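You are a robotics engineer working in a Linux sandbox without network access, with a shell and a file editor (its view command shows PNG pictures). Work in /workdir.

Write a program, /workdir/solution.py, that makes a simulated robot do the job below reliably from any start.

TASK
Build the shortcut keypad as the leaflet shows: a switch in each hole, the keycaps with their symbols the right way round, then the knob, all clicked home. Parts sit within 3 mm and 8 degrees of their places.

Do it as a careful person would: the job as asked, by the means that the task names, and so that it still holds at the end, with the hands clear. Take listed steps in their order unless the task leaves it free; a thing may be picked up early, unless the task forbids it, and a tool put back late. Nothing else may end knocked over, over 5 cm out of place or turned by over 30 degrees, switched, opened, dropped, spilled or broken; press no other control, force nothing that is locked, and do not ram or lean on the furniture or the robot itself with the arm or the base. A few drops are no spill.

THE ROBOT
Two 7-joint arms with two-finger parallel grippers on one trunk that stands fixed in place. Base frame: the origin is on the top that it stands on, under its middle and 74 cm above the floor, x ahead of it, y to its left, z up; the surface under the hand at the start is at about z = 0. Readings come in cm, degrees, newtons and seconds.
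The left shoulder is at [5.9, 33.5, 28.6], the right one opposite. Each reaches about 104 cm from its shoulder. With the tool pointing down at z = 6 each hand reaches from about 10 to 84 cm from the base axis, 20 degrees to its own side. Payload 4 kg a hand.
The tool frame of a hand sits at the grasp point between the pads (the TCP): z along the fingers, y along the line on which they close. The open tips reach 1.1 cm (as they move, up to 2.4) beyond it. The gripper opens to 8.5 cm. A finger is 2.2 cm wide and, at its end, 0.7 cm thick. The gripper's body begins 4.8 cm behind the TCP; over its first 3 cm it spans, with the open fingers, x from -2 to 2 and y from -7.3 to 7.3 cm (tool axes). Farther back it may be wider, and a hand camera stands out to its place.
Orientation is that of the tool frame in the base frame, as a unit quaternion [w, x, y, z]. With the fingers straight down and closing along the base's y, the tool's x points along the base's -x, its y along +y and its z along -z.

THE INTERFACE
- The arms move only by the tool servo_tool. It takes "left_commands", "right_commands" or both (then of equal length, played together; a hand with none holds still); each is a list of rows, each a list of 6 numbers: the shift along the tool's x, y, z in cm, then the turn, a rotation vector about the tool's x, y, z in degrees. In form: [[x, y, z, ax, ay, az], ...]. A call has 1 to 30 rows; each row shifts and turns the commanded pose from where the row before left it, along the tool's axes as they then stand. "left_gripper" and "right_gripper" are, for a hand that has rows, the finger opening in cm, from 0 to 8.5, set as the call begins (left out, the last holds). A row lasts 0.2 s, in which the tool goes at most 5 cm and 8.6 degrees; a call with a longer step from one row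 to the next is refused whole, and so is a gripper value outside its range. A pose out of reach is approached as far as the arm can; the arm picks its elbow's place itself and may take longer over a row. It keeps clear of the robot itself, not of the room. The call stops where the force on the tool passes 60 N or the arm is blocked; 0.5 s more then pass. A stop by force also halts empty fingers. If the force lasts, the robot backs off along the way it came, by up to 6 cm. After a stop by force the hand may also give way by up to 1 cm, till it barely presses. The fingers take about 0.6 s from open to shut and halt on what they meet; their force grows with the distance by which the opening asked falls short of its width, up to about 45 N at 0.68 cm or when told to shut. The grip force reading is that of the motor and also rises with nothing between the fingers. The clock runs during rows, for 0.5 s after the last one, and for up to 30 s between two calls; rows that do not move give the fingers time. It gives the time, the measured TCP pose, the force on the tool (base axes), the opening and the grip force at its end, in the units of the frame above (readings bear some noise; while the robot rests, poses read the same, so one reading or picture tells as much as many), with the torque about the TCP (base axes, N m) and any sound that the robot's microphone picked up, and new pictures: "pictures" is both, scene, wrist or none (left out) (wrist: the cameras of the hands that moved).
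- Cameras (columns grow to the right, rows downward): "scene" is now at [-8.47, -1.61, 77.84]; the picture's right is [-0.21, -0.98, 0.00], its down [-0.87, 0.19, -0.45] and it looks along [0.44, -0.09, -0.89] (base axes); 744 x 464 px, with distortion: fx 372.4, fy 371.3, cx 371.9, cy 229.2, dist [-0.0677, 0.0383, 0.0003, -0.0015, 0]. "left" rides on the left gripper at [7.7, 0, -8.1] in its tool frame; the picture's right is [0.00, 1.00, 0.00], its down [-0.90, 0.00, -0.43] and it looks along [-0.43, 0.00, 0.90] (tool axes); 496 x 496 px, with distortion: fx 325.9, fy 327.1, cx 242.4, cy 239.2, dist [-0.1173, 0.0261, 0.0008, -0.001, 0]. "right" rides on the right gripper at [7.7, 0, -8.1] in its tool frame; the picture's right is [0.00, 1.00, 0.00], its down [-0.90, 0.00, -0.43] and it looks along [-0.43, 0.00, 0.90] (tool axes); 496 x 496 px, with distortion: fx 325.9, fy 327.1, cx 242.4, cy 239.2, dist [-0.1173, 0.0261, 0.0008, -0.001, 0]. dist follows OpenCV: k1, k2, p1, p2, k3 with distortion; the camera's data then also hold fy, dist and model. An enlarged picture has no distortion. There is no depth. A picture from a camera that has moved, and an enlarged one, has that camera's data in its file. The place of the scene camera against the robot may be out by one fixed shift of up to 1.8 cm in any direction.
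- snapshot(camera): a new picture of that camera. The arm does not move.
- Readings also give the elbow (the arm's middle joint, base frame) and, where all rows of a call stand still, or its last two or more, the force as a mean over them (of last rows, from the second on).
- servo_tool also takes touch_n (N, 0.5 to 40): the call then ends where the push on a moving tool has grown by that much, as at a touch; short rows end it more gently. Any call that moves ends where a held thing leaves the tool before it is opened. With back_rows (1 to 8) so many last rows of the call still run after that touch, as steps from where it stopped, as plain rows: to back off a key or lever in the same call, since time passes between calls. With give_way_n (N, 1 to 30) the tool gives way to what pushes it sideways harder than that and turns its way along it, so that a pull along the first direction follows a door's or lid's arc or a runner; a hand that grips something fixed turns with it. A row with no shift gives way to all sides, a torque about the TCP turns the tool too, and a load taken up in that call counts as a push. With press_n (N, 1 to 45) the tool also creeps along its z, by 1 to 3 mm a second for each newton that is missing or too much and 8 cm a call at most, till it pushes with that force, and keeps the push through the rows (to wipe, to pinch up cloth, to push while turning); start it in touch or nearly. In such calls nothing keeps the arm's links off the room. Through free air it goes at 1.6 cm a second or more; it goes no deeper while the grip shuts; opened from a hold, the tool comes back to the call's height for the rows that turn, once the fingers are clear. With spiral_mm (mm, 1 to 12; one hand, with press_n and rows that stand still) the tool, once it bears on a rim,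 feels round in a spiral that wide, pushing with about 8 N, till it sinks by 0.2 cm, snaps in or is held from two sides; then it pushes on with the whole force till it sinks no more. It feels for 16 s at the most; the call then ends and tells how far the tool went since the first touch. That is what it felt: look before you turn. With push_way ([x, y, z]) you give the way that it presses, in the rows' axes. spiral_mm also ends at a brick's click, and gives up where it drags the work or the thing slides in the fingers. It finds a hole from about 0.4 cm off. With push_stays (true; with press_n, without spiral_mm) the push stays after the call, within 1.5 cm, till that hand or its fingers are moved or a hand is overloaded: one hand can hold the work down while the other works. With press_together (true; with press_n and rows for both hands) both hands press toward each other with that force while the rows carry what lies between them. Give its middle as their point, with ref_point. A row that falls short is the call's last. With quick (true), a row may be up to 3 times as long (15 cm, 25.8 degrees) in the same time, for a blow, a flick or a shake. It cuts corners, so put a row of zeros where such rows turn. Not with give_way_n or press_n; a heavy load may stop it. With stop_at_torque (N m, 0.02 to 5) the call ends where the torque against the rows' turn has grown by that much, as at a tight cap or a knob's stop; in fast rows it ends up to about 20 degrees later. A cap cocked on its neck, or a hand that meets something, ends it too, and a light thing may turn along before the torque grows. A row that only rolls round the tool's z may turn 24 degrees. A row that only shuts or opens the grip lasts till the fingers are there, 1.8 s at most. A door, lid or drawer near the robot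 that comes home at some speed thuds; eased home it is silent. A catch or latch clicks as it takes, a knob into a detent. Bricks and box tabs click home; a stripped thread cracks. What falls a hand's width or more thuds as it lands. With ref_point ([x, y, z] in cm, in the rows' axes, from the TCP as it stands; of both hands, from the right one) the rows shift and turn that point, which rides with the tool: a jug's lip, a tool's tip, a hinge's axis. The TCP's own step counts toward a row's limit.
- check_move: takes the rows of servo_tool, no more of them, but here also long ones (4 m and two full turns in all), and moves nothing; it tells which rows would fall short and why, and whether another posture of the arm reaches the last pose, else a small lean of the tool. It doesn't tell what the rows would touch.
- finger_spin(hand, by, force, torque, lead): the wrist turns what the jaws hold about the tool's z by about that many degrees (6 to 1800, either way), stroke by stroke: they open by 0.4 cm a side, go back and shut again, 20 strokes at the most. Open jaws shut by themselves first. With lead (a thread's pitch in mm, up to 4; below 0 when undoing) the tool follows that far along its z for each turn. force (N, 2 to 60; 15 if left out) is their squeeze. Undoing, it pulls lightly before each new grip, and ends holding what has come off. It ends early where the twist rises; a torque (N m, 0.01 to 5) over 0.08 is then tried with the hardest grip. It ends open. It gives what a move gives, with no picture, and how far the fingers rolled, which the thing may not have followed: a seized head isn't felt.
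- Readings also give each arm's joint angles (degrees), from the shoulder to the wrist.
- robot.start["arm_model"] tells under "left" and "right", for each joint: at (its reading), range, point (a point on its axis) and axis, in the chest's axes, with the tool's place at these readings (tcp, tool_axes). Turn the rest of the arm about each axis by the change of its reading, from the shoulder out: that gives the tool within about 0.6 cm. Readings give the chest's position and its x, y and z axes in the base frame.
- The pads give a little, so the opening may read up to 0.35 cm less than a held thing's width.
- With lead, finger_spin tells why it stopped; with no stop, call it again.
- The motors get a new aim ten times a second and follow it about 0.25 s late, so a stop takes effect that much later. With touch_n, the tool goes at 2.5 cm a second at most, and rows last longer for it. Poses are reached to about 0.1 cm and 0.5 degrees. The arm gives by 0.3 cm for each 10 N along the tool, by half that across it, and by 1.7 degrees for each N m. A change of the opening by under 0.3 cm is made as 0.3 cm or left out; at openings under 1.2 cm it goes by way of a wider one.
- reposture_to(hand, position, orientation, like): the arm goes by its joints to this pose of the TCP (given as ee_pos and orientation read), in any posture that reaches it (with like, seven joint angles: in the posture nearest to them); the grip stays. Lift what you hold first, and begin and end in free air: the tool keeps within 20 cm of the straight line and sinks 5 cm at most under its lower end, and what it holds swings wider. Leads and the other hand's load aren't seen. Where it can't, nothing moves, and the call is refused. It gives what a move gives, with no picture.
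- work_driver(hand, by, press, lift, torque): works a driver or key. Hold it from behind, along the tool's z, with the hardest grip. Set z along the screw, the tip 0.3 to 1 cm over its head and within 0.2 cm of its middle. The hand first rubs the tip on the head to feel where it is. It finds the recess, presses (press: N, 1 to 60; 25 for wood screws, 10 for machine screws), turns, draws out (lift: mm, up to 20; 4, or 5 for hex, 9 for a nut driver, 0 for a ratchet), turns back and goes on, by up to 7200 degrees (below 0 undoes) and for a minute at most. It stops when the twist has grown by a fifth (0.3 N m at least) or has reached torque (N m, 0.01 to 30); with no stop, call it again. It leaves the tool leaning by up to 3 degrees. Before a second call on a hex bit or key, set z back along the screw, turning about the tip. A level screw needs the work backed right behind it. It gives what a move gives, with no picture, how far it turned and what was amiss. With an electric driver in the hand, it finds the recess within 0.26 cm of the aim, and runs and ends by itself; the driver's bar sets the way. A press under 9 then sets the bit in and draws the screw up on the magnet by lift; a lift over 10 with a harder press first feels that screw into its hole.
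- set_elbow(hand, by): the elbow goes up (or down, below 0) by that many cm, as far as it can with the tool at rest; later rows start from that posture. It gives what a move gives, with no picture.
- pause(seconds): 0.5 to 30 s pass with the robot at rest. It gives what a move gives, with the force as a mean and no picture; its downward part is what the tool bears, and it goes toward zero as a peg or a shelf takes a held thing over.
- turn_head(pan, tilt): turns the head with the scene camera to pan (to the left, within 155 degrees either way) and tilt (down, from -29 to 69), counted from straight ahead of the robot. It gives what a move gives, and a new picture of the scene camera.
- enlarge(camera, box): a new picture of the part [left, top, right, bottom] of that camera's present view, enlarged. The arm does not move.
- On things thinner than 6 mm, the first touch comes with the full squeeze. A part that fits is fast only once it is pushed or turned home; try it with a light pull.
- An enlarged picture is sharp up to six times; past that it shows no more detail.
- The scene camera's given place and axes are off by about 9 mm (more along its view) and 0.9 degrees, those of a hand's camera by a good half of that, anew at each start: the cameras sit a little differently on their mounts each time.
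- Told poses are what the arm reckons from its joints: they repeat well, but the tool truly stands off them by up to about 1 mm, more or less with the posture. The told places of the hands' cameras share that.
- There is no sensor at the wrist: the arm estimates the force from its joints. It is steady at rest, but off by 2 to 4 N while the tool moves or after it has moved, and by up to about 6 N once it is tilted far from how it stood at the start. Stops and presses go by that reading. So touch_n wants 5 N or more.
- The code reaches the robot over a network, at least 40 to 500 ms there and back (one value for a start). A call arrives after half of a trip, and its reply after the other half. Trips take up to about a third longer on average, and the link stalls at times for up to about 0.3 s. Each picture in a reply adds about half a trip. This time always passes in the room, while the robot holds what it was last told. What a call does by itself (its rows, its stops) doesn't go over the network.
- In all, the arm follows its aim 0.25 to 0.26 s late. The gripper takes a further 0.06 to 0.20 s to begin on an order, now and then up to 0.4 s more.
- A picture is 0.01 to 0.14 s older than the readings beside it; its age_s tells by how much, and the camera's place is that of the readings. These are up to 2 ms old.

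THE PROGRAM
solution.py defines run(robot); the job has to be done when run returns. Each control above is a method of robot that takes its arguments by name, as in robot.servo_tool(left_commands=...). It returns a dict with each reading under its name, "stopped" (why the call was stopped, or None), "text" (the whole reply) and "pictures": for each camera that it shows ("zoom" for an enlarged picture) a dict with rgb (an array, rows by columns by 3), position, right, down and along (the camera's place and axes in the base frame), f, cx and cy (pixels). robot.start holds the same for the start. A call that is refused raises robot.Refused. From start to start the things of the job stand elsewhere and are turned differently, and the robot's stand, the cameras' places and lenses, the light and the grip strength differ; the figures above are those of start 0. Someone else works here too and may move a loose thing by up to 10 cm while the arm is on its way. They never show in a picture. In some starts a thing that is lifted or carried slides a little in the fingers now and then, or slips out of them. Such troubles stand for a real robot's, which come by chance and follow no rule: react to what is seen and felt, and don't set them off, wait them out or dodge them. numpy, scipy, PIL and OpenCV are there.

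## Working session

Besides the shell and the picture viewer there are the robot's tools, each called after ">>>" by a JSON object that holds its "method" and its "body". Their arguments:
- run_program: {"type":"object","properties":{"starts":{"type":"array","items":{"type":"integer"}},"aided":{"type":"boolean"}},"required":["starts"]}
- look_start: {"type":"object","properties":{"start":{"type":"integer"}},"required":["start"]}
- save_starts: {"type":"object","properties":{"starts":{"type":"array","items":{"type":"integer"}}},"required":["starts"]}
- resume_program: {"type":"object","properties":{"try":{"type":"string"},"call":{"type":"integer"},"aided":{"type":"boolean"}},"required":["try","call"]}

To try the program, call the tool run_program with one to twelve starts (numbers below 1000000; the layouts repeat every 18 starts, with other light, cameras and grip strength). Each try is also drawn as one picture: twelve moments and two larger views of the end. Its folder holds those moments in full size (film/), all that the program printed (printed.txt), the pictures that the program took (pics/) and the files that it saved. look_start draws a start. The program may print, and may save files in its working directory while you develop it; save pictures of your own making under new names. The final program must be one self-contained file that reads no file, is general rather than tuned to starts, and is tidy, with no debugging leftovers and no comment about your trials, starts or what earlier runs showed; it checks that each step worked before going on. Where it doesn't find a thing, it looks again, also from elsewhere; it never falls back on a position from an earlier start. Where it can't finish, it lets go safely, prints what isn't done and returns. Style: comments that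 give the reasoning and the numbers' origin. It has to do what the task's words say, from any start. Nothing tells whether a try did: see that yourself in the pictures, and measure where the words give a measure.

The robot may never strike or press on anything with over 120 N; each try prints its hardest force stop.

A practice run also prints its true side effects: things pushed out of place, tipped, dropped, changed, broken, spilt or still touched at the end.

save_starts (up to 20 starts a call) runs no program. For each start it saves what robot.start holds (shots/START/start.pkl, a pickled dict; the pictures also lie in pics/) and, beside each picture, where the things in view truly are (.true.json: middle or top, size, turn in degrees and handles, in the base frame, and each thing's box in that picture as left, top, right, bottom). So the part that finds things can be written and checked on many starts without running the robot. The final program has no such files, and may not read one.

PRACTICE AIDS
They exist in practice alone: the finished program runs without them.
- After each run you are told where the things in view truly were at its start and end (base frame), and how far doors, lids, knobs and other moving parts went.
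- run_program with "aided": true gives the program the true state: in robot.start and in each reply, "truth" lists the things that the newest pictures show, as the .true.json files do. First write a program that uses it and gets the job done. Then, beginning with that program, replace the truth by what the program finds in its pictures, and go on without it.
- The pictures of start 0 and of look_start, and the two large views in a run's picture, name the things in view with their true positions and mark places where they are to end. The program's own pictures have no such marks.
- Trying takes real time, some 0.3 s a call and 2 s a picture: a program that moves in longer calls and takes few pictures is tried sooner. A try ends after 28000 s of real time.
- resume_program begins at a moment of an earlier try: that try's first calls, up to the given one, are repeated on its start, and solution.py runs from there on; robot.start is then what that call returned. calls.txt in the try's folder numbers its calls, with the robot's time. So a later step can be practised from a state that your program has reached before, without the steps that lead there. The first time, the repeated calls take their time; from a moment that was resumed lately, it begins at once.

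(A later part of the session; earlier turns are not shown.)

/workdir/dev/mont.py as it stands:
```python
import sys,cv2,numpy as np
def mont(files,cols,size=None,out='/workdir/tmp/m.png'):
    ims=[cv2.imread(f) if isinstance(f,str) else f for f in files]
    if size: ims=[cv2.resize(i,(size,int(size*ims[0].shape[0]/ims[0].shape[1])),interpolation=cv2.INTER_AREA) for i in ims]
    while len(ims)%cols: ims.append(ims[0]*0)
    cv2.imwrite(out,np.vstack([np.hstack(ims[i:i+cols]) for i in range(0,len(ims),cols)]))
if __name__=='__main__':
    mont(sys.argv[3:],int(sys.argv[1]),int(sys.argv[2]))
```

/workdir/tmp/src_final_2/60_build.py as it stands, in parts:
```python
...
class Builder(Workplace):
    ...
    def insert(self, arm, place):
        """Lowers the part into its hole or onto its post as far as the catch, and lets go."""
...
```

>>> {"method": "run_program", "body": {"starts": [36008,36181,36366,36551,36724,36909,37093,37275,37440,37623,37807,37996]}}

```text
start 36008: the program ran to its end; ended at 1209 s after 1271 calls; force stops 0; side effects: none; picture: runs/035_start36008/film.png
truly, at the start (base frame, cm): shortcut keypad middle [18.4, -5.8, 1.5], turned 73.0 degrees; key mechanism middle [13.9, 13.1, 0.8], turned 97.0 degrees; key mechanism middle [32.1, 7.1, 0.8], turned -85.0 degrees; key mechanism middle [23.5, 10.2, 0.8], turned -80.0 degrees; key mechanism middle [36.8, 21.5, 0.8], turned 104.0 degrees; key mechanism middle [21.9, 18.3, 0.8], turned 52.0 degrees; key mechanism middle [22.3, 23.0, 0.8], turned 108.0 degrees; key mechanism middle [40.7, 4.9, 0.8], turned 84.0 degrees; key mechanism middle [9.4, 6.6, 0.8], turned -95.0 degrees; key mechanism middle [32.6, 12.0, 0.8], turned -151.0 degrees; red keycap middle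 [28.3, -36.4, 0.6], turned -169.0 degrees; green keycap middle [11.9, -28.7, 0.6], turned -82.0 degrees; yellow keycap middle [37.0, -25.1, 0.6], turned -156.0 degrees; black keycap middle [31.4, -10.1, 0.6], turned -102.0 degrees; blue keycap middle [21.4, -22.4, 0.6], turned -133.0 degrees; white keycap middle [28.6, -42.3, 0.6], turned -73.0 degrees
truly, at the end (base frame, cm): shortcut keypad middle [17.9, -6.6, 1.5], turned 72.0 degrees; key mechanism middle [19.5, -7.1, 1.9], turned 72.0 degrees; key mechanism middle [15.5, -8.3, 1.9], turned -108.0 degrees; key mechanism middle [16.3, -6.1, 1.9], turned -108.0 degrees; key mechanism middle [14.8, -10.6, 1.9], turned 72.0 degrees; key mechanism middle [18.0, -11.7, 1.9], turned 72.0 degrees; key mechanism middle [18.8, -9.4, 1.9], turned 72.0 degrees; key mechanism middle [17.7, -1.5, 1.9], turned 72.0 degrees; key mechanism middle [20.2, -4.8, 1.9], turned -108.0 degrees; key mechanism middle [17.0, -3.8, 1.9], turned -108.0 degrees; red keycap middle [14.8, -10.6, 2.9], turned 162.0 degrees; green keycap middle [15.5, -8.3, 2.9], turned 72.0 degrees; yellow keycap middle [16.3, -6.1, 2.9], turned -108.0 degrees; black keycap middle [17.0, -3.8, 2.9], turned -108.0 degrees; blue keycap middle [17.7, -1.5, 2.9], turned 72.0 degrees; white keycap middle [18.0, -11.7, 2.9], turned -108.0 degrees

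start 36181: the program ran to its end; ended at 1359 s after 935 calls; force stops 0; side effects: none; picture: runs/035_start36181/film.png
truly, at the start (base frame, cm): shortcut keypad middle [43.5, -5.2, 1.5], turned -3.0 degrees; key mechanism middle [43.6, 5.7, 0.8], turned 117.0 degrees; key mechanism middle [44.2, -23.0, 0.8], turned -117.0 degrees; key mechanism middle [38.3, -12.7, 0.8], turned -179.0 degrees; key mechanism middle [53.3, -12.6, 0.8], turned -47.0 degrees; key mechanism middle [17.1, -10.0, 0.8], turned 138.0 degrees; key mechanism middle [26.7, 0.4, 0.8], turned 43.0 degrees; key mechanism middle [15.5, 9.8, 0.8], turned -69.0 degrees; key mechanism middle [14.4, -15.2, 0.8], turned 44.0 degrees; key mechanism middle [38.3, 4.7, 0.8], turned 43.0 degrees; red keycap middle [67.0, -15.2, 0.6], turned -22.0 degrees; green keycap middle [76.7, -6.7, 0.6], turned 82.0 degrees; yellow keycap middle [67.7, 1.9, 0.6], turned -67.0 degrees; black keycap middle [53.8, -7.8, 0.6], turned 65.0 degrees; blue keycap middle [54.6, -2.9, 0.6], turned 77.0 degrees; white keycap middle [72.9, 12.8, 0.6], turned -94.0 degrees
truly, at the end (base frame, cm): shortcut keypad middle [43.3, -5.5, 1.5], turned -2.0 degrees; key mechanism middle [40.9, -3.7, 1.9], turned 88.0 degrees; key mechanism middle [43.3, -3.8, 1.9], turned -92.0 degrees; key mechanism middle [38.5, -3.6, 1.9], turned 178.0 degrees; key mechanism middle [40.8, -7.1, 1.9], turned 178.0 degrees; key mechanism middle [48.1, -4.0, 1.9], turned 88.0 degrees; key mechanism middle [45.6, -7.3, 1.9], turned 178.0 degrees; key mechanism middle [43.2, -7.2, 1.9], turned 88.0 degrees; key mechanism middle [38.4, -7.0, 1.9], turned 88.0 degrees; red keycap middle [38.5, -3.6, 2.9], turned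 -2.0 degrees; green keycap middle [40.9, -3.7, 2.9], turned -2.0 degrees; yellow keycap middle [43.3, -3.8, 2.9], turned -2.0 degrees; black keycap middle [45.7, -3.9, 2.9], turned 88.0 degrees; blue keycap middle [48.1, -4.0, 2.9], turned -2.0 degrees; white keycap middle [38.4, -7.0, 2.9], turned 178.0 degrees; orange keycap middle [40.8, -7.1, 2.9], turned -2.0 degrees
The switch needs another go: the part has slipped out of the right hand.
The purple keycap needs another go: the part has slipped out of the left hand.

start 36366: the program ran to its end; ended at 1282 s after 893 calls; force stops 0; side effects: none; picture: runs/035_start36366/film.png
truly, at the start (base frame, cm): shortcut keypad middle [48.0, -5.5, 1.5], turned 0.0 degrees; key mechanism middle [27.2, -3.8, 0.8], turned 139.0 degrees; key mechanism middle [35.3, -10.6, 0.8], turned 94.0 degrees; key mechanism middle [32.8, -23.5, 0.8], turned 177.0 degrees; key mechanism middle [37.7, 6.1, 0.8], turned -53.0 degrees; key mechanism middle [37.0, -7.3, 0.8], turned -89.0 degrees; key mechanism middle [32.1, -6.7, 0.8], turned -36.0 degrees; key mechanism middle [41.6, 2.3, 0.8], turned 81.0 degrees; key mechanism middle [29.7, -17.6, 0.8], turned -126.0 degrees; key mechanism middle [18.1, 1.6, 0.8], turned -20.0 degrees; red keycap middle [75.0, -6.0, 0.6], turned 58.0 degrees; green keycap middle [79.8, -4.4, 0.6], turned -101.0 degrees; yellow keycap middle [74.4, -0.2, 0.6], turned -122.0 degrees; black keycap middle [60.4, -16.0, 0.6], turned 147.0 degrees; blue keycap middle [51.1, 12.4, 0.6], turned -50.0 degrees; white keycap middle [65.5, 7.5, 0.6], turned 170.0 degrees
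truly, at the end (base frame, cm): shortcut keypad middle [48.0, -5.5, 1.5], turned 0.0 degrees; key mechanism middle [43.2, -7.2, 1.9], turned 180.0 degrees; key mechanism middle [50.4, -7.2, 1.9], turned 90.0 degrees; key mechanism middle [43.2, -3.8, 1.9], turned 180.0 degrees; key mechanism middle [45.6, -7.2, 1.9], turned 180.0 degrees; key mechanism middle [48.0, -7.2, 1.9], turned -90.0 degrees; key mechanism middle [52.8, -3.8, 1.9], turned 0.0 degrees; red keycap middle [43.2, -3.8, 2.9], turned 90.0 degrees; green keycap middle [45.6, -3.8, 2.9], turned 0.0 degrees; yellow keycap middle [48.0, -3.8, 2.9], turned -180.0 degrees; black keycap middle [50.4, -3.8, 2.9], turned 180.0 degrees; blue keycap middle [52.8, -3.8, 2.9], turned 0.0 degrees; white keycap middle [43.2, -7.2, 2.9], turned 180.0 degrees; orange keycap middle [45.6, -7.2, 2.9], turned -180.0 degrees; purple keycap middle [48.0, -7.2, 2.9], turned -180.0 degrees; teal keycap middle [50.4, -7.2, 2.9], turned 1.0 degrees
The switch needs another go: the part has slipped out of the right hand.
The orange keycap needs another go: the fingers did not get the orange keycap.

start 36551: the program ran to its end; ended at 1014 s after 1006 calls; force stops 0; side effects: none; picture: runs/035_start36551/film.png
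truly, at the start (base frame, cm): shortcut keypad middle [20.1, 0.2, 1.5], turned 178.0 degrees; key mechanism middle [15.2, -18.5, 0.8], turned -106.0 degrees; key mechanism middle [3.6, 25.4, 0.8], turned -87.0 degrees; key mechanism middle [29.0, 8.2, 0.8], turned -104.0 degrees; key mechanism middle [26.7, 18.5, 0.8], turned -6.0 degrees; key mechanism middle [21.9, 18.0, 0.8], turned -42.0 degrees; key mechanism middle [14.8, 24.1, 0.8], turned -24.0 degrees; key mechanism middle [42.1, 23.1, 0.8], turned -102.0 degrees; key mechanism middle [38.2, 16.5, 0.8], turned 175.0 degrees; key mechanism middle [28.3, 13.8, 0.8], turned 77.0 degrees; red keycap middle [15.6, -27.5, 0.6], turned -89.0 degrees; green keycap middle [21.9, -23.7, 0.6], turned -7.0 degrees; yellow keycap middle [42.5, -17.7, 0.6], turned -49.0 degrees; black keycap middle [23.9, -9.6, 0.6], turned -82.0 degrees; blue keycap middle [32.2, -11.9, 0.6], turned 15.0 degrees; white keycap middle [45.1, -23.8, 0.6], turned 120.0 degrees
truly, at the end (base frame, cm): shortcut keypad middle [20.2, 0.2, 1.5], turned 178.0 degrees; key mechanism middle [15.3, -1.3, 1.9], turned -92.0 degrees; key mechanism middle [17.8, 2.0, 1.9], turned -92.0 degrees; key mechanism middle [22.5, -1.6, 1.9], turned -92.0 degrees; key mechanism middle [17.7, -1.4, 1.9], turned -2.0 degrees; key mechanism middle [22.6, 1.8, 1.9], turned -2.0 degrees; key mechanism middle [20.2, 1.9, 1.9], turned -2.0 degrees; key mechanism middle [25.0, 1.7, 1.9], turned 178.0 degrees; key mechanism middle [24.9, -1.7, 1.9], turned 178.0 degrees; key mechanism middle [20.1, -1.5, 1.9], turned 88.0 degrees; red keycap middle [24.9, -1.7, 2.9], turned -92.0 degrees; green keycap middle [22.5, -1.6, 2.9], turned 178.0 degrees; yellow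 keycap middle [20.1, -1.5, 2.9], turned -2.0 degrees; black keycap middle [17.7, -1.4, 2.9], turned -92.0 degrees; blue keycap middle [15.3, -1.3, 2.9], turned 178.0 degrees; white keycap middle [25.0, 1.7, 2.9], turned 178.0 degrees

start 36724: the program ran to its end; ended at 1177 s after 853 calls; force stops 0; side effects: none; picture: runs/035_start36724/film.png
truly, at the start (base frame, cm): shortcut keypad middle [29.3, -8.8, 1.5], turned 25.0 degrees; key mechanism middle [13.9, -5.2, 0.8], turned 157.0 degrees; key mechanism middle [16.1, -9.5, 0.8], turned -69.0 degrees; key mechanism middle [39.2, 1.8, 0.8], turned -44.0 degrees; key mechanism middle [27.7, 3.2, 0.8], turned -152.0 degrees; key mechanism middle [15.1, -17.5, 0.8], turned 38.0 degrees; key mechanism middle [8.9, -4.1, 0.8], turned 117.0 degrees; key mechanism middle [6.3, -20.7, 0.8], turned 93.0 degrees; key mechanism middle [28.3, 8.1, 0.8], turned 33.0 degrees; key mechanism middle [34.6, -21.5, 0.8], turned -129.0 degrees; red keycap middle [61.5, -12.1, 0.6], turned 27.0 degrees; green keycap middle [54.3, -28.9, 0.6], turned 153.0 degrees; yellow keycap middle [40.9, -9.8, 0.6], turned 145.0 degrees; black keycap middle [46.5, -24.5, 0.6], turned -73.0 degrees; blue keycap middle [44.1, -3.6, 0.6], turned 13.0 degrees; white keycap middle [55.5, -2.2, 0.6], turned 134.0 degrees
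truly, at the end (base frame, cm): shortcut keypad middle [24.9, -13.2, 1.5], turned 24.0 degrees; key mechanism middle [23.4, -15.8, 1.9], turned 114.0 degrees; key mechanism middle [24.2, -11.7, 1.9], turned -66.0 degrees; key mechanism middle [26.4, -10.7, 1.9], turned 24.0 degrees; key mechanism middle [25.6, -14.8, 1.9], turned 114.0 degrees; key mechanism middle [27.8, -13.8, 1.9], turned 114.0 degrees; key mechanism middle [28.6, -9.7, 1.9], turned 24.0 degrees; key mechanism middle [22.0, -12.7, 1.9], turned -156.0 degrees; red keycap middle [19.8, -13.7, 2.9], turned 24.0 degrees; green keycap middle [22.0, -12.7, 2.9], turned 24.0 degrees; yellow keycap middle [24.2, -11.7, 2.9], turned -156.0 degrees; black keycap middle [26.4, -10.7, 2.9], turned -66.0 degrees; blue keycap middle [28.6, -9.7, 2.9], turned 25.0 degrees; white keycap middle [21.2, -16.8, 2.9], turned -155.0 degrees; orange keycap middle [23.4, -15.8, 2.9], turned 24.0 degrees; purple keycap middle [25.6, -14.8, 2.9], turned -155.0 degrees

start 36909: the program ran to its end; ended at 1027 s after 740 calls; force stops 0; side effects: none; picture: runs/035_start36909/film.png
truly, at the start (base frame, cm): shortcut keypad middle [21.6, -4.3, 1.5], turned -47.0 degrees; key mechanism middle [35.0, -6.3, 0.8], turned 102.0 degrees; key mechanism middle [42.3, 3.2, 0.8], turned 157.0 degrees; key mechanism middle [36.6, -10.0, 0.8], turned -172.0 degrees; key mechanism middle [21.9, 25.4, 0.8], turned -48.0 degrees; key mechanism middle [36.3, 10.8, 0.8], turned -74.0 degrees; key mechanism middle [8.7, 6.1, 0.8], turned 172.0 degrees; key mechanism middle [33.0, 4.0, 0.8], turned 96.0 degrees; key mechanism middle [38.0, 0.0, 0.8], turned -142.0 degrees; key mechanism middle [23.5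, 11.1, 0.8], turned 165.0 degrees; red keycap middle [17.4, -26.8, 0.6], turned 49.0 degrees; green keycap middle [30.4, -30.5, 0.6], turned 60.0 degrees; yellow keycap middle [41.4, -14.7, 0.6], turned -173.0 degrees; black keycap middle [17.1, -20.4, 0.6], turned -29.0 degrees; blue keycap middle [15.8, -15.5, 0.6], turned -97.0 degrees; white keycap middle [45.4, -28.1, 0.6], turned -37.0 degrees
truly, at the end (base frame, cm): shortcut keypad middle [22.2, -4.5, 1.5], turned -48.0 degrees; key mechanism middle [26.7, -6.9, 1.9], turned -138.0 degrees; key mechanism middle [22.5, -7.4, 1.9], turned 132.0 degrees; key mechanism middle [17.7, -2.0, 1.9], turned 132.0 degrees; red keycap middle [20.2, 0.2, 2.9], turned 42.0 degrees; green keycap middle [21.8, -1.5, 2.9], turned -48.0 degrees; yellow keycap middle [23.5, -3.3, 2.9], turned 132.0 degrees; black keycap middle [25.1, -5.1, 2.9], turned -48.0 degrees; blue keycap middle [26.7, -6.9, 2.9], turned -48.0 degrees; white keycap middle [17.7, -2.0, 2.9], turned -48.0 degrees; orange keycap middle [19.3, -3.8, 2.9], turned 42.0 degrees; purple keycap middle [20.9, -5.6, 2.9], turned -48.0 degrees; teal keycap middle [22.5, -7.4, 2.9], turned -48.0 degrees; volume knob middle [24.5, -9.5, 2.8], turned -37.0 degrees; knurled thumb nut middle [32.5, -47.8, 1.2], turned -90.0 degrees; knurled thumb nut middle [32.5, -53.0, 1.2], turned -90.0 degrees

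start 37093: the program ran to its end; ended at 1040 s after 733 calls; force stops 0; side effects: none; picture: runs/035_start37093/film.png
truly, at the start (base frame, cm): shortcut keypad middle [48.2, -16.2, 1.5], turned 84.0 degrees; key mechanism middle [36.9, -1.7, 0.8], turned -177.0 degrees; key mechanism middle [38.2, -7.5, 0.8], turned -70.0 degrees; key mechanism middle [30.5, 4.5, 0.8], turned 128.0 degrees; key mechanism middle [49.0, -1.7, 0.8], turned -56.0 degrees; key mechanism middle [27.9, 11.4, 0.8], turned 12.0 degrees; key mechanism middle [44.3, 1.6, 0.8], turned 5.0 degrees; key mechanism middle [56.8, -17.7, 0.8], turned -120.0 degrees; key mechanism middle [22.7, 9.1, 0.8], turned 74.0 degrees; key mechanism middle [31.3, 11.6, 0.8], turned -170.0 degrees; red keycap middle [70.4, 5.4, 0.6], turned 123.0 degrees; green keycap middle [69.5, -13.5, 0.6], turned 179.0 degrees; yellow keycap middle [55.0, -3.5, 0.6], turned -83.0 degrees; black keycap middle [64.5, -15.1, 0.6], turned -61.0 degrees; blue keycap middle [60.9, -4.0, 0.6], turned -21.0 degrees; white keycap middle [69.5, -1.7, 0.6], turned -159.0 degrees
truly, at the end (base frame, cm): shortcut keypad middle [47.5, -15.7, 1.5], turned 82.0 degrees; key mechanism middle [45.5, -17.9, 1.9], turned 172.0 degrees; key mechanism middle [46.1, -13.1, 1.9], turned -98.0 degrees; key mechanism middle [48.9, -18.4, 1.9], turned 82.0 degrees; key mechanism middle [48.5, -20.7, 1.9], turned -98.0 degrees; key mechanism middle [45.8, -15.5, 1.9], turned -8.0 degrees; key mechanism middle [45.2, -20.3, 1.9], turned -98.0 degrees; key mechanism middle [46.5, -10.8, 1.9], turned 82.0 degrees; red keycap middle [45.2, -20.3, 2.9], turned 82.0 degrees; green keycap middle [45.5, -17.9, 2.9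], turned 82.0 degrees; yellow keycap middle [45.8, -15.5, 2.9], turned -98.0 degrees; black keycap middle [46.1, -13.1, 2.9], turned -98.0 degrees; blue keycap middle [46.5, -10.8, 2.9], turned 82.0 degrees; white keycap middle [48.5, -20.7, 2.9], turned -97.0 degrees; orange keycap middle [48.9, -18.4, 2.9], turned 82.0 degrees; purple keycap middle [49.2, -16.0, 2.9], turned -8.0 degrees

start 37275: the program ran to its end; ended at 1262 s after 761 calls; force stops 0; side effects: none; picture: runs/035_start37275/film.png
truly, at the start (base frame, cm): shortcut keypad middle [50.0, -4.9, 1.5], turned 77.0 degrees; key mechanism middle [19.2, 1.6, 0.8], turned 81.0 degrees; key mechanism middle [26.3, -26.3, 0.8], turned -4.0 degrees; key mechanism middle [32.9, -2.9, 0.8], turned -31.0 degrees; key mechanism middle [41.8, 6.1, 0.8], turned -102.0 degrees; key mechanism middle [19.2, 5.8, 0.8], turned 104.0 degrees; key mechanism middle [30.8, 3.4, 0.8], turned -103.0 degrees; key mechanism middle [41.0, -18.8, 0.8], turned -124.0 degrees; key mechanism middle [22.7, -8.0, 0.8], turned 40.0 degrees; key mechanism middle [41.2, 16.8, 0.8], turned -173.0 degrees; red keycap middle [78.8, 3.0, 0.6], turned 77.0 degrees; green keycap middle [68.2, -18.8, 0.6], turned -39.0 degrees; yellow keycap middle [51.0, 14.1, 0.6], turned -171.0 degrees; black keycap middle [53.3, -17.9, 0.6], turned -20.0 degrees; blue keycap middle [62.0, -4.8, 0.6], turned -26.0 degrees; white keycap middle [66.3, 7.5, 0.6], turned -69.0 degrees
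truly, at the end (base frame, cm): shortcut keypad middle [50.2, -4.9, 1.5], turned 77.0 degrees; key mechanism middle [49.6, 0.2, 1.9], turned 77.0 degrees; key mechanism middle [52.4, -2.9, 1.9], turned -13.0 degrees; key mechanism middle [50.7, -9.9, 1.9], turned 77.0 degrees; key mechanism middle [47.4, -9.2, 1.9], turned -103.0 degrees; key mechanism middle [51.3, -7.6, 1.9], turned 77.0 degrees; key mechanism middle [51.8, -5.3, 1.9], turned 166.0 degrees; red keycap middle [47.4, -9.2, 2.9], turned 77.0 degrees; green keycap middle [48.0, -6.8, 2.9], turned 76.0 degrees; yellow keycap middle [48.5, -4.5, 2.9], turned -103.0 degrees; black keycap middle [49.1, -2.2, 2.9], turned -14.0 degrees; blue keycap middle [49.6, 0.2, 2.9], turned 77.0 degrees; white keycap middle [50.7, -9.9, 2.9], turned -103.0 degrees; orange keycap middle [51.3, -7.6, 2.9], turned 76.0 degrees; purple keycap middle [51.8, -5.3, 2.9], turned 166.0 degrees; teal keycap middle [52.4, -2.9, 2.9], turned 77.0 degrees

start 37440: the program ran to its end; ended at 1258 s after 929 calls; force stops 0; side effects: none; picture: runs/035_start37440/film.png
truly, at the start (base frame, cm): shortcut keypad middle [23.8, 0.8, 1.5], turned 93.0 degrees; key mechanism middle [24.6, 13.2, 0.8], turned -131.0 degrees; key mechanism middle [41.3, 22.2, 0.8], turned -110.0 degrees; key mechanism middle [36.6, 8.7, 0.8], turned -99.0 degrees; key mechanism middle [30.4, 18.4, 0.8], turned 95.0 degrees; key mechanism middle [7.3, 14.6, 0.8], turned 55.0 degrees; key mechanism middle [24.7, 22.3, 0.8], turned 50.0 degrees; key mechanism middle [11.2, 14.9, 0.8], turned -124.0 degrees; key mechanism middle [39.6, 14.4, 0.8], turned -4.0 degrees; key mechanism middle [27.9, 35.8, 0.8], turned -140.0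 degrees; red keycap middle [36.6, -21.3, 0.6], turned -140.0 degrees; green keycap middle [23.3, -24.2, 0.6], turned 91.0 degrees; yellow keycap middle [33.1, -10.2, 0.6], turned 1.0 degrees; black keycap middle [32.5, -0.5, 0.6], turned -78.0 degrees; blue keycap middle [37.0, 0.6, 0.6], turned -71.0 degrees; white keycap middle [48.2, -19.1, 0.6], turned 148.0 degrees
truly, at the end (base frame, cm): shortcut keypad middle [22.5, 0.7, 1.5], turned 94.0 degrees; key mechanism middle [20.5, 5.4, 1.9], turned -86.0 degrees; key mechanism middle [20.6, 3.0, 1.9], turned -86.0 degrees; key mechanism middle [24.5, -4.0, 1.9], turned 94.0 degrees; key mechanism middle [21.1, -4.2, 1.9], turned 4.0 degrees; key mechanism middle [24.0, 3.2, 1.9], turned -176.0 degrees; red keycap middle [21.1, -4.2, 2.9], turned -176.0 degrees; green keycap middle [21.0, -1.8, 2.9], turned 94.0 degrees; yellow keycap middle [20.8, 0.6, 2.9], turned -86.0 degrees; black keycap middle [20.6, 3.0, 2.9], turned -86.0 degrees; blue keycap middle [20.5, 5.4, 2.9], turned 94.0 degrees; white keycap middle [24.5, -4.0, 2.9], turned -86.0 degrees; orange keycap middle [24.3, -1.6, 2.9], turned 4.0 degrees; purple keycap middle [24.2, 0.8, 2.9], turned -176.0 degrees; teal keycap middle [24.0, 3.2, 2.9], turned 94.0 degrees; volume knob middle [23.8, 6.1, 2.8], turned -111.0 degrees
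The switch needs another go: the switch sits badly in the fingers.
The black keycap needs another go: the part has slipped out of the left hand.
The white keycap needs another go: the part has slipped out of the left hand.

start 37623: the program ran to its end; ended at 1191 s after 877 calls; force stops 0; side effects: none; picture: runs/035_start37623/film.png
truly, at the start (base frame, cm): shortcut keypad middle [41.6, -10.8, 1.5], turned 66.0 degrees; key mechanism middle [48.0, 4.9, 0.8], turned -74.0 degrees; key mechanism middle [28.7, 1.6, 0.8], turned -98.0 degrees; key mechanism middle [43.8, 10.3, 0.8], turned -39.0 degrees; key mechanism middle [56.0, -18.2, 0.8], turned 124.0 degrees; key mechanism middle [21.6, -2.3, 0.8], turned -76.0 degrees; key mechanism middle [33.7, 14.3, 0.8], turned -149.0 degrees; key mechanism middle [62.1, 12.1, 0.8], turned 11.0 degrees; key mechanism middle [24.9, 10.6, 0.8], turned -53.0 degrees; key mechanism middle [30.9, -21.6, 0.8], turned 83.0 degrees; red keycap middle [63.4, -12.9, 0.6], turned -42.0 degrees; green keycap middle [62.7, -19.4, 0.6], turned 85.0 degrees; yellow keycap middle [54.8, -7.2, 0.6], turned 11.0 degrees; black keycap middle [61.5, -3.5, 0.6], turned 8.0 degrees; blue keycap middle [52.2, -12.6, 0.6], turned 158.0 degrees; white keycap middle [78.7, 1.7, 0.6], turned 68.0 degrees
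truly, at the end (base frame, cm): shortcut keypad middle [35.1, -10.0, 1.5], turned 65.0 degrees; key mechanism middle [35.6, -5.0, 1.9], turned -115.0 degrees; key mechanism middle [32.5, -11.5, 1.9], turned -115.0 degrees; key mechanism middle [31.5, -13.7, 1.9], turned -25.0 degrees; key mechanism middle [37.7, -8.6, 1.9], turned 155.0 degrees; key mechanism middle [34.6, -7.2, 1.9], turned -115.0 degrees; key mechanism middle [35.6, -12.9, 1.9], turned -115.0 degrees; key mechanism middle [36.6, -10.8, 1.9], turned -25.0 degrees; key mechanism middle [33.6, -9.3, 1.9], turned -25.0 degrees; key mechanism middle [34.6, -15.1, 1.9], turned 65.0 degrees; red keycap middle [31.5, -13.7, 2.9], turned -25.0 degrees; green keycap middle [32.5, -11.5, 2.9], turned 65.0 degrees; yellow keycap middle [33.6, -9.3, 2.9], turned 65.0 degrees; black keycap middle [34.6, -7.2, 2.9], turned -26.0 degrees; blue keycap middle [35.6, -5.0, 2.9], turned 66.0 degrees; white keycap middle [34.6, -15.1, 2.9], turned 65.0 degrees

start 37807: the program ran to its end; ended at 994 s after 732 calls; force stops 0; side effects: none; picture: runs/035_start37807/film.png
truly, at the start (base frame, cm): shortcut keypad middle [34.2, -17.3, 1.5], turned -97.0 degrees; key mechanism middle [47.5, 1.4, 0.8], turned 100.0 degrees; key mechanism middle [22.4, -9.2, 0.8], turned 119.0 degrees; key mechanism middle [36.2, -5.5, 0.8], turned 172.0 degrees; key mechanism middle [27.3, -29.7, 0.8], turned -90.0 degrees; key mechanism middle [15.5, -8.4, 0.8], turned -90.0 degrees; key mechanism middle [22.2, -1.6, 0.8], turned 3.0 degrees; key mechanism middle [7.8, 8.3, 0.8], turned -26.0 degrees; key mechanism middle [34.1, -2.1, 0.8], turned 169.0 degrees; key mechanism middle [26.8, 6.0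, 0.8], turned -42.0 degrees; red keycap middle [70.9, -10.7, 0.6], turned 169.0 degrees; green keycap middle [59.1, -24.6, 0.6], turned 179.0 degrees; yellow keycap middle [59.4, -0.4, 0.6], turned 114.0 degrees; black keycap middle [41.4, -4.2, 0.6], turned -40.0 degrees; blue keycap middle [41.9, -8.1, 0.6], turned 3.0 degrees; white keycap middle [61.9, -8.0, 0.6], turned -48.0 degrees
truly, at the end (base frame, cm): shortcut keypad middle [34.2, -17.4, 1.5], turned -97.0 degrees; key mechanism middle [35.6, -19.9, 1.9], turned 83.0 degrees; key mechanism middle [35.3, -22.3, 1.9], turned 83.0 degrees; key mechanism middle [32.5, -17.2, 1.9], turned -97.0 degrees; key mechanism middle [32.8, -14.8, 1.9], turned -97.0 degrees; key mechanism middle [35.9, -17.6, 1.9], turned -7.0 degrees; key mechanism middle [32.2, -19.5, 1.9], turned -7.0 degrees; key mechanism middle [36.2, -15.2, 1.9], turned 173.0 degrees; key mechanism middle [33.1, -12.4, 1.9], turned -7.0 degrees; red keycap middle [36.4, -12.8, 2.9], turned 173.0 degrees; green keycap middle [36.2, -15.2, 2.9], turned -97.0 degrees; yellow keycap middle [35.9, -17.6, 2.9], turned 83.0 degrees; black keycap middle [35.6, -19.9, 2.9], turned -97.0 degrees; blue keycap middle [35.3, -22.3, 2.9], turned -97.0 degrees; white keycap middle [33.1, -12.4, 2.9], turned -97.0 degrees; orange keycap middle [32.8, -14.8, 2.9], turned 83.0 degrees

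start 37996: the program ran to its end; ended at 1013 s after 745 calls; force stops 0; side effects: none; picture: runs/035_start37996/film.png
truly, at the start (base frame, cm): shortcut keypad middle [43.4, -10.7, 1.5], turned 58.0 degrees; key mechanism middle [33.2, -9.0, 0.8], turned -30.0 degrees; key mechanism middle [32.5, -22.5, 0.8], turned -62.0 degrees; key mechanism middle [43.4, 1.8, 0.8], turned 46.0 degrees; key mechanism middle [12.1, 6.5, 0.8], turned -135.0 degrees; key mechanism middle [17.1, 7.3, 0.8], turned -146.0 degrees; key mechanism middle [28.1, -12.0, 0.8], turned -68.0 degrees; key mechanism middle [34.4, 6.1, 0.8], turned -1.0 degrees; key mechanism middle [27.7, 10.0, 0.8], turned 101.0 degrees; key mechanism middle [25.3, -4.2, 0.8], turned 164.0 degrees; red keycap middle [68.7, 1.5, 0.6], turned 152.0 degrees; green keycap middle [66.9, -7.0, 0.6], turned 53.0 degrees; yellow keycap middle [62.7, 4.4, 0.6], turned 43.0 degrees; black keycap middle [59.3, -6.9, 0.6], turned -70.0 degrees; blue keycap middle [48.0, 3.6, 0.6], turned 7.0 degrees; white keycap middle [72.6, -1.8, 0.6], turned -106.0 degrees
truly, at the end (base frame, cm): shortcut keypad middle [43.4, -10.6, 1.5], turned 58.0 degrees; key mechanism middle [39.4, -13.8, 1.9], turned -32.0 degrees; key mechanism middle [42.2, -15.6, 1.9], turned -32.0 degrees; key mechanism middle [41.9, -9.7, 1.9], turned 58.0 degrees; key mechanism middle [46.1, -9.5, 1.9], turned -122.0 degrees; key mechanism middle [43.5, -13.6, 1.9], turned 148.0 degrees; key mechanism middle [43.2, -7.7, 1.9], turned -32.0 degrees; key mechanism middle [44.5, -5.7, 1.9], turned -33.0 degrees; key mechanism middle [44.8, -11.5, 1.9], turned 148.0 degrees; key mechanism middle [40.7, -11.7, 1.9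], turned 148.0 degrees; red keycap middle [39.4, -13.8, 2.9], turned 147.0 degrees; green keycap middle [40.7, -11.7, 2.9], turned 58.0 degrees; yellow keycap middle [41.9, -9.7, 2.9], turned 57.0 degrees; black keycap middle [43.2, -7.7, 2.9], turned -32.0 degrees; blue keycap middle [44.5, -5.7, 2.9], turned 57.0 degrees; white keycap middle [42.2, -15.6, 2.9], turned -122.0 degrees
The switch needs another go: the fingers did not get the switch.
```

```bash
cd /workdir; cat dev/ends.py; cat dev/story.py; cat dev/seq.py; ls runs/035_start36724 runs/035_start36724/film; head -c 1500 runs/035_start36724/calls.txt
```

```text
import sys,glob,numpy as np,cv2,os
from PIL import Image
tiles=[]
for r in sys.argv[1:]:
    im=np.array(Image.open(r+'/film.png').convert('RGB'))[600:]
    row=[]
    for part in (im[:,:640],im[:,640:]):
        m=(part[...,0]>220)&(part[...,1]<70)&(part[...,2]>220)
        if m.sum()>50:
            ys,xs=np.nonzero(m); cy,cx=int(np.median(ys)),int(np.median(xs))
            row.append((m.sum(),np.pad(part,((100,100),(220,220),(0,0)))[cy+20:cy+180,cx:cx+440]))
    end=row[0][1] if row else np.zeros((160,440,3),np.uint8)
    pics=sorted([f for f in glob.glob(r+'/pics/*.png') if f.endswith(('left.png','right.png'))],key=lambda f:int(os.path.basename(f).split('_')[0]))
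    last=cv2.resize(np.array(Image.open(pics[-1]).convert('RGB'))[90:330,130:370],(240,240))
    t=np.hstack([cv2.resize(end,None,fx=1.5,fy=1.5,interpolation=cv2.INTER_CUBIC),last]).copy()
    cv2.putText(t,r.split('start')[1],(4,22),0,.8,(255,255,255),2); tiles.append(t)
if len(tiles)%2: tiles.append(tiles[0]*0)
Image.fromarray(np.vstack([np.hstack(tiles[i:i+2]) for i in range(0,len(tiles),2)])).save('tmp/m.png')
import sys,re
# one line per step: what happened
for run in sys.argv[1:]:
    L=open(run+'/log.txt').read().splitlines(); print('##',run,L[-1][:60]); out=[]
    for l in L+['0 === step end']:
        if '=== step' in l:
            if len(out)>1 and any(not o.startswith(('home','ok')) for o in out[1:]): print(' '.join(out)[:900])
            out=['['+' '.join(l.split()[3:5])+']']; seen=False
        elif m:=re.search(r'INJECT (\w+) .*?\[(.*?)\]',l): out.append(m[1].upper()+'('+','.join(m[2].split()[:2])+')')
        elif m:=re.search(r'STRAY \((.*?)\|(.*?)\) (\S+)',l): out.append('stray(z%s s%s)'%(m[1].split()[2],m[3]))
        elif m:=re.search(r' plan (\w)\w+ .*?\((.*?)\|(.*?)\).* (home|aside|pinch \S+) \d+',l):
            if seen or 'pinch' in m[4] and out[-1].startswith('stray'): out.append(m[4].replace(' ','')+('' if abs(float(m[3].split()[1]))<5 else '/%d'%float(m[3].split()[1])))
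            seen=False
        elif '  seen' in l: seen=True
        elif m:=re.search(r"TROUBLE Trouble\(.(.*).\)",l):
            seen=False
            if m[1]!='injected': out.append('!'+m[1].replace('the ','')[:42]+'!')
        elif 'survey' in l and out: out.append('survey')
        elif m:=re.search(r'felt \[(.*?)\]',l): out.append('spiral'+m[1].split()[2])
        elif re.search('CRASH|Error|wide|keypad found|heard (?!snap)|unmoved.*None',l): out.append('<'+' '.join(l.split()[1:4])+'>')
import glob,os,json,sys
for run in sys.argv[1:]:
    pics=sorted([f for f in glob.glob(run+'/pics/*.json') if '/000_' not in f and 'true' not in f],key=lambda f:int(os.path.basename(f).split('_')[0]))
    calls=[l.split() for l in open(run+'/calls.txt') if l.split()[0].isdigit()]
    pc=[(int(c[0]),c[1]) for c in calls if c[-1] in('snapshot','enlarge','turn_head')]
    print(run,len(pics),len(pc))
    out=[]
    for p,c in zip(pics,pc):
        n=os.path.basename(p)[:-5]; z=json.load(open(p))['position'][2]
        k=n.split('_')[1][0]
        out.append(('Z' if z>50 else 'z') if k=='z' else n.split('_')[0]+k)
    print(' '.join(out))
runs/035_start36724:
calls.txt
film
film.png
pics
printed.txt
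solution.py

runs/035_start36724/film:
00_0s.png
01_50s.png
02_97s.png
03_135s.png
04_193s.png
05_276s.png
06_429s.png
07_560s.png
08_693s.png
09_809s.png
10_997s.png
11_1177s.png
1 1.2 s servo_tool
2 3.7 s servo_tool
3 6.2 s servo_tool
4 8.7 s servo_tool
5 10.2 s servo_tool
6 12.7 s servo_tool
7 15.2 s servo_tool
8 17.7 s servo_tool
9 19.0 s turn_head
10 27.8 s check_move
11 29.5 s servo_tool
12 32.8 s servo_tool
13 34.5 s servo_tool
14 35.7 s pause
15 35.9 s snapshot
16 36.9 s check_move
17 38.6 s servo_tool
18 41.8 s servo_tool
19 42.9 s servo_tool
20 44.1 s turn_head
21 44.8 s check_move
22 48.4 s servo_tool
23 49.6 s pause
24 49.8 s snapshot
25 50.9 s check_move
26 52.4 s servo_tool
27 56.7 s servo_tool
28 57.8 s servo_tool
29 58.0 s check_move
30 59.0 s servo_tool
31 60.2 s pause
32 60.4 s snapshot
33 61.2 s check_move
34 63.2 s servo_tool
35 65.1 s servo_tool
36 66.3 s pause
37 66.5 s snapshot
38 67.2 s check_move
39 69.1 s servo_tool
40 70.3 s pause
41 70.5 s snapshot
42 71.2 s check_move
43 73.3 s servo_tool
44 75.4 s servo_tool
45 76.5 s pause
46 76.7 s snapshot
47 77.5 s check_move
48 79.5 s servo_tool
49 80.8 s pause
50 80.9 s snapshot
51 81.8 s check_move
52 84.0 s servo_tool
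53 86.0 s servo_tool
54 88.1 s servo_tool
55 90.2 s servo_tool
56 91.3 s servo_tool
57 91.5 s check_move
58 94.5 s servo_tool
59 95.7 s pause
60 95.9 s snapshot
61 96.8 s check_move
62 98.3 s servo_tool
63 102.6 s servo_tool
64 103.6 s servo_tool
65 103.8 s check_move
66 104.9 s servo_tool
67 106.1 s pause
68 106.3 s snapshot
69 107.1 s check_move
70 108.9 s servo_tool
71 110.8 s servo_tool
72 112.0 s pause
73 112.2 s snapshot
74 113.0 s check_move
75 114.8 s servo_to
```

```bash
cd /workdir && python dev/ends.py runs/035_start* && python - <<'EOF'
import glob,os,cv2,sys,numpy as np
sys.path.insert(0,'dev')
from mont import mont
ims=[]
for r in ('36724','37623'):
    fs=sorted(glob.glob(f'runs/035_start{r}/pics/*_scene.png'),key=lambda f:int(os.path.basename(f).split('_')[0]))
    fs=[f for f in fs if '/000_' not in f]; print([os.path.basename(f) for f in fs])
    for f in (fs+fs[-1:]*4)[:4]:
        im=cv2.imread(f)[100:460,200:640].copy(); cv2.putText(im,r+' '+os.path.basename(f),(4,20),0,.6,(255,255,255),2); ims.append(im)
mont(ims,4,out='tmp/m1.png')
EOF
```

```text
['011_scene.png', '025_scene.png', '124_scene.png', '125_scene.png', '138_scene.png', '215_scene.png', '217_scene.png']
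['011_scene.png', '023_scene.png', '116_scene.png', '117_scene.png', '128_scene.png', '213_scene.png', '215_scene.png']
```

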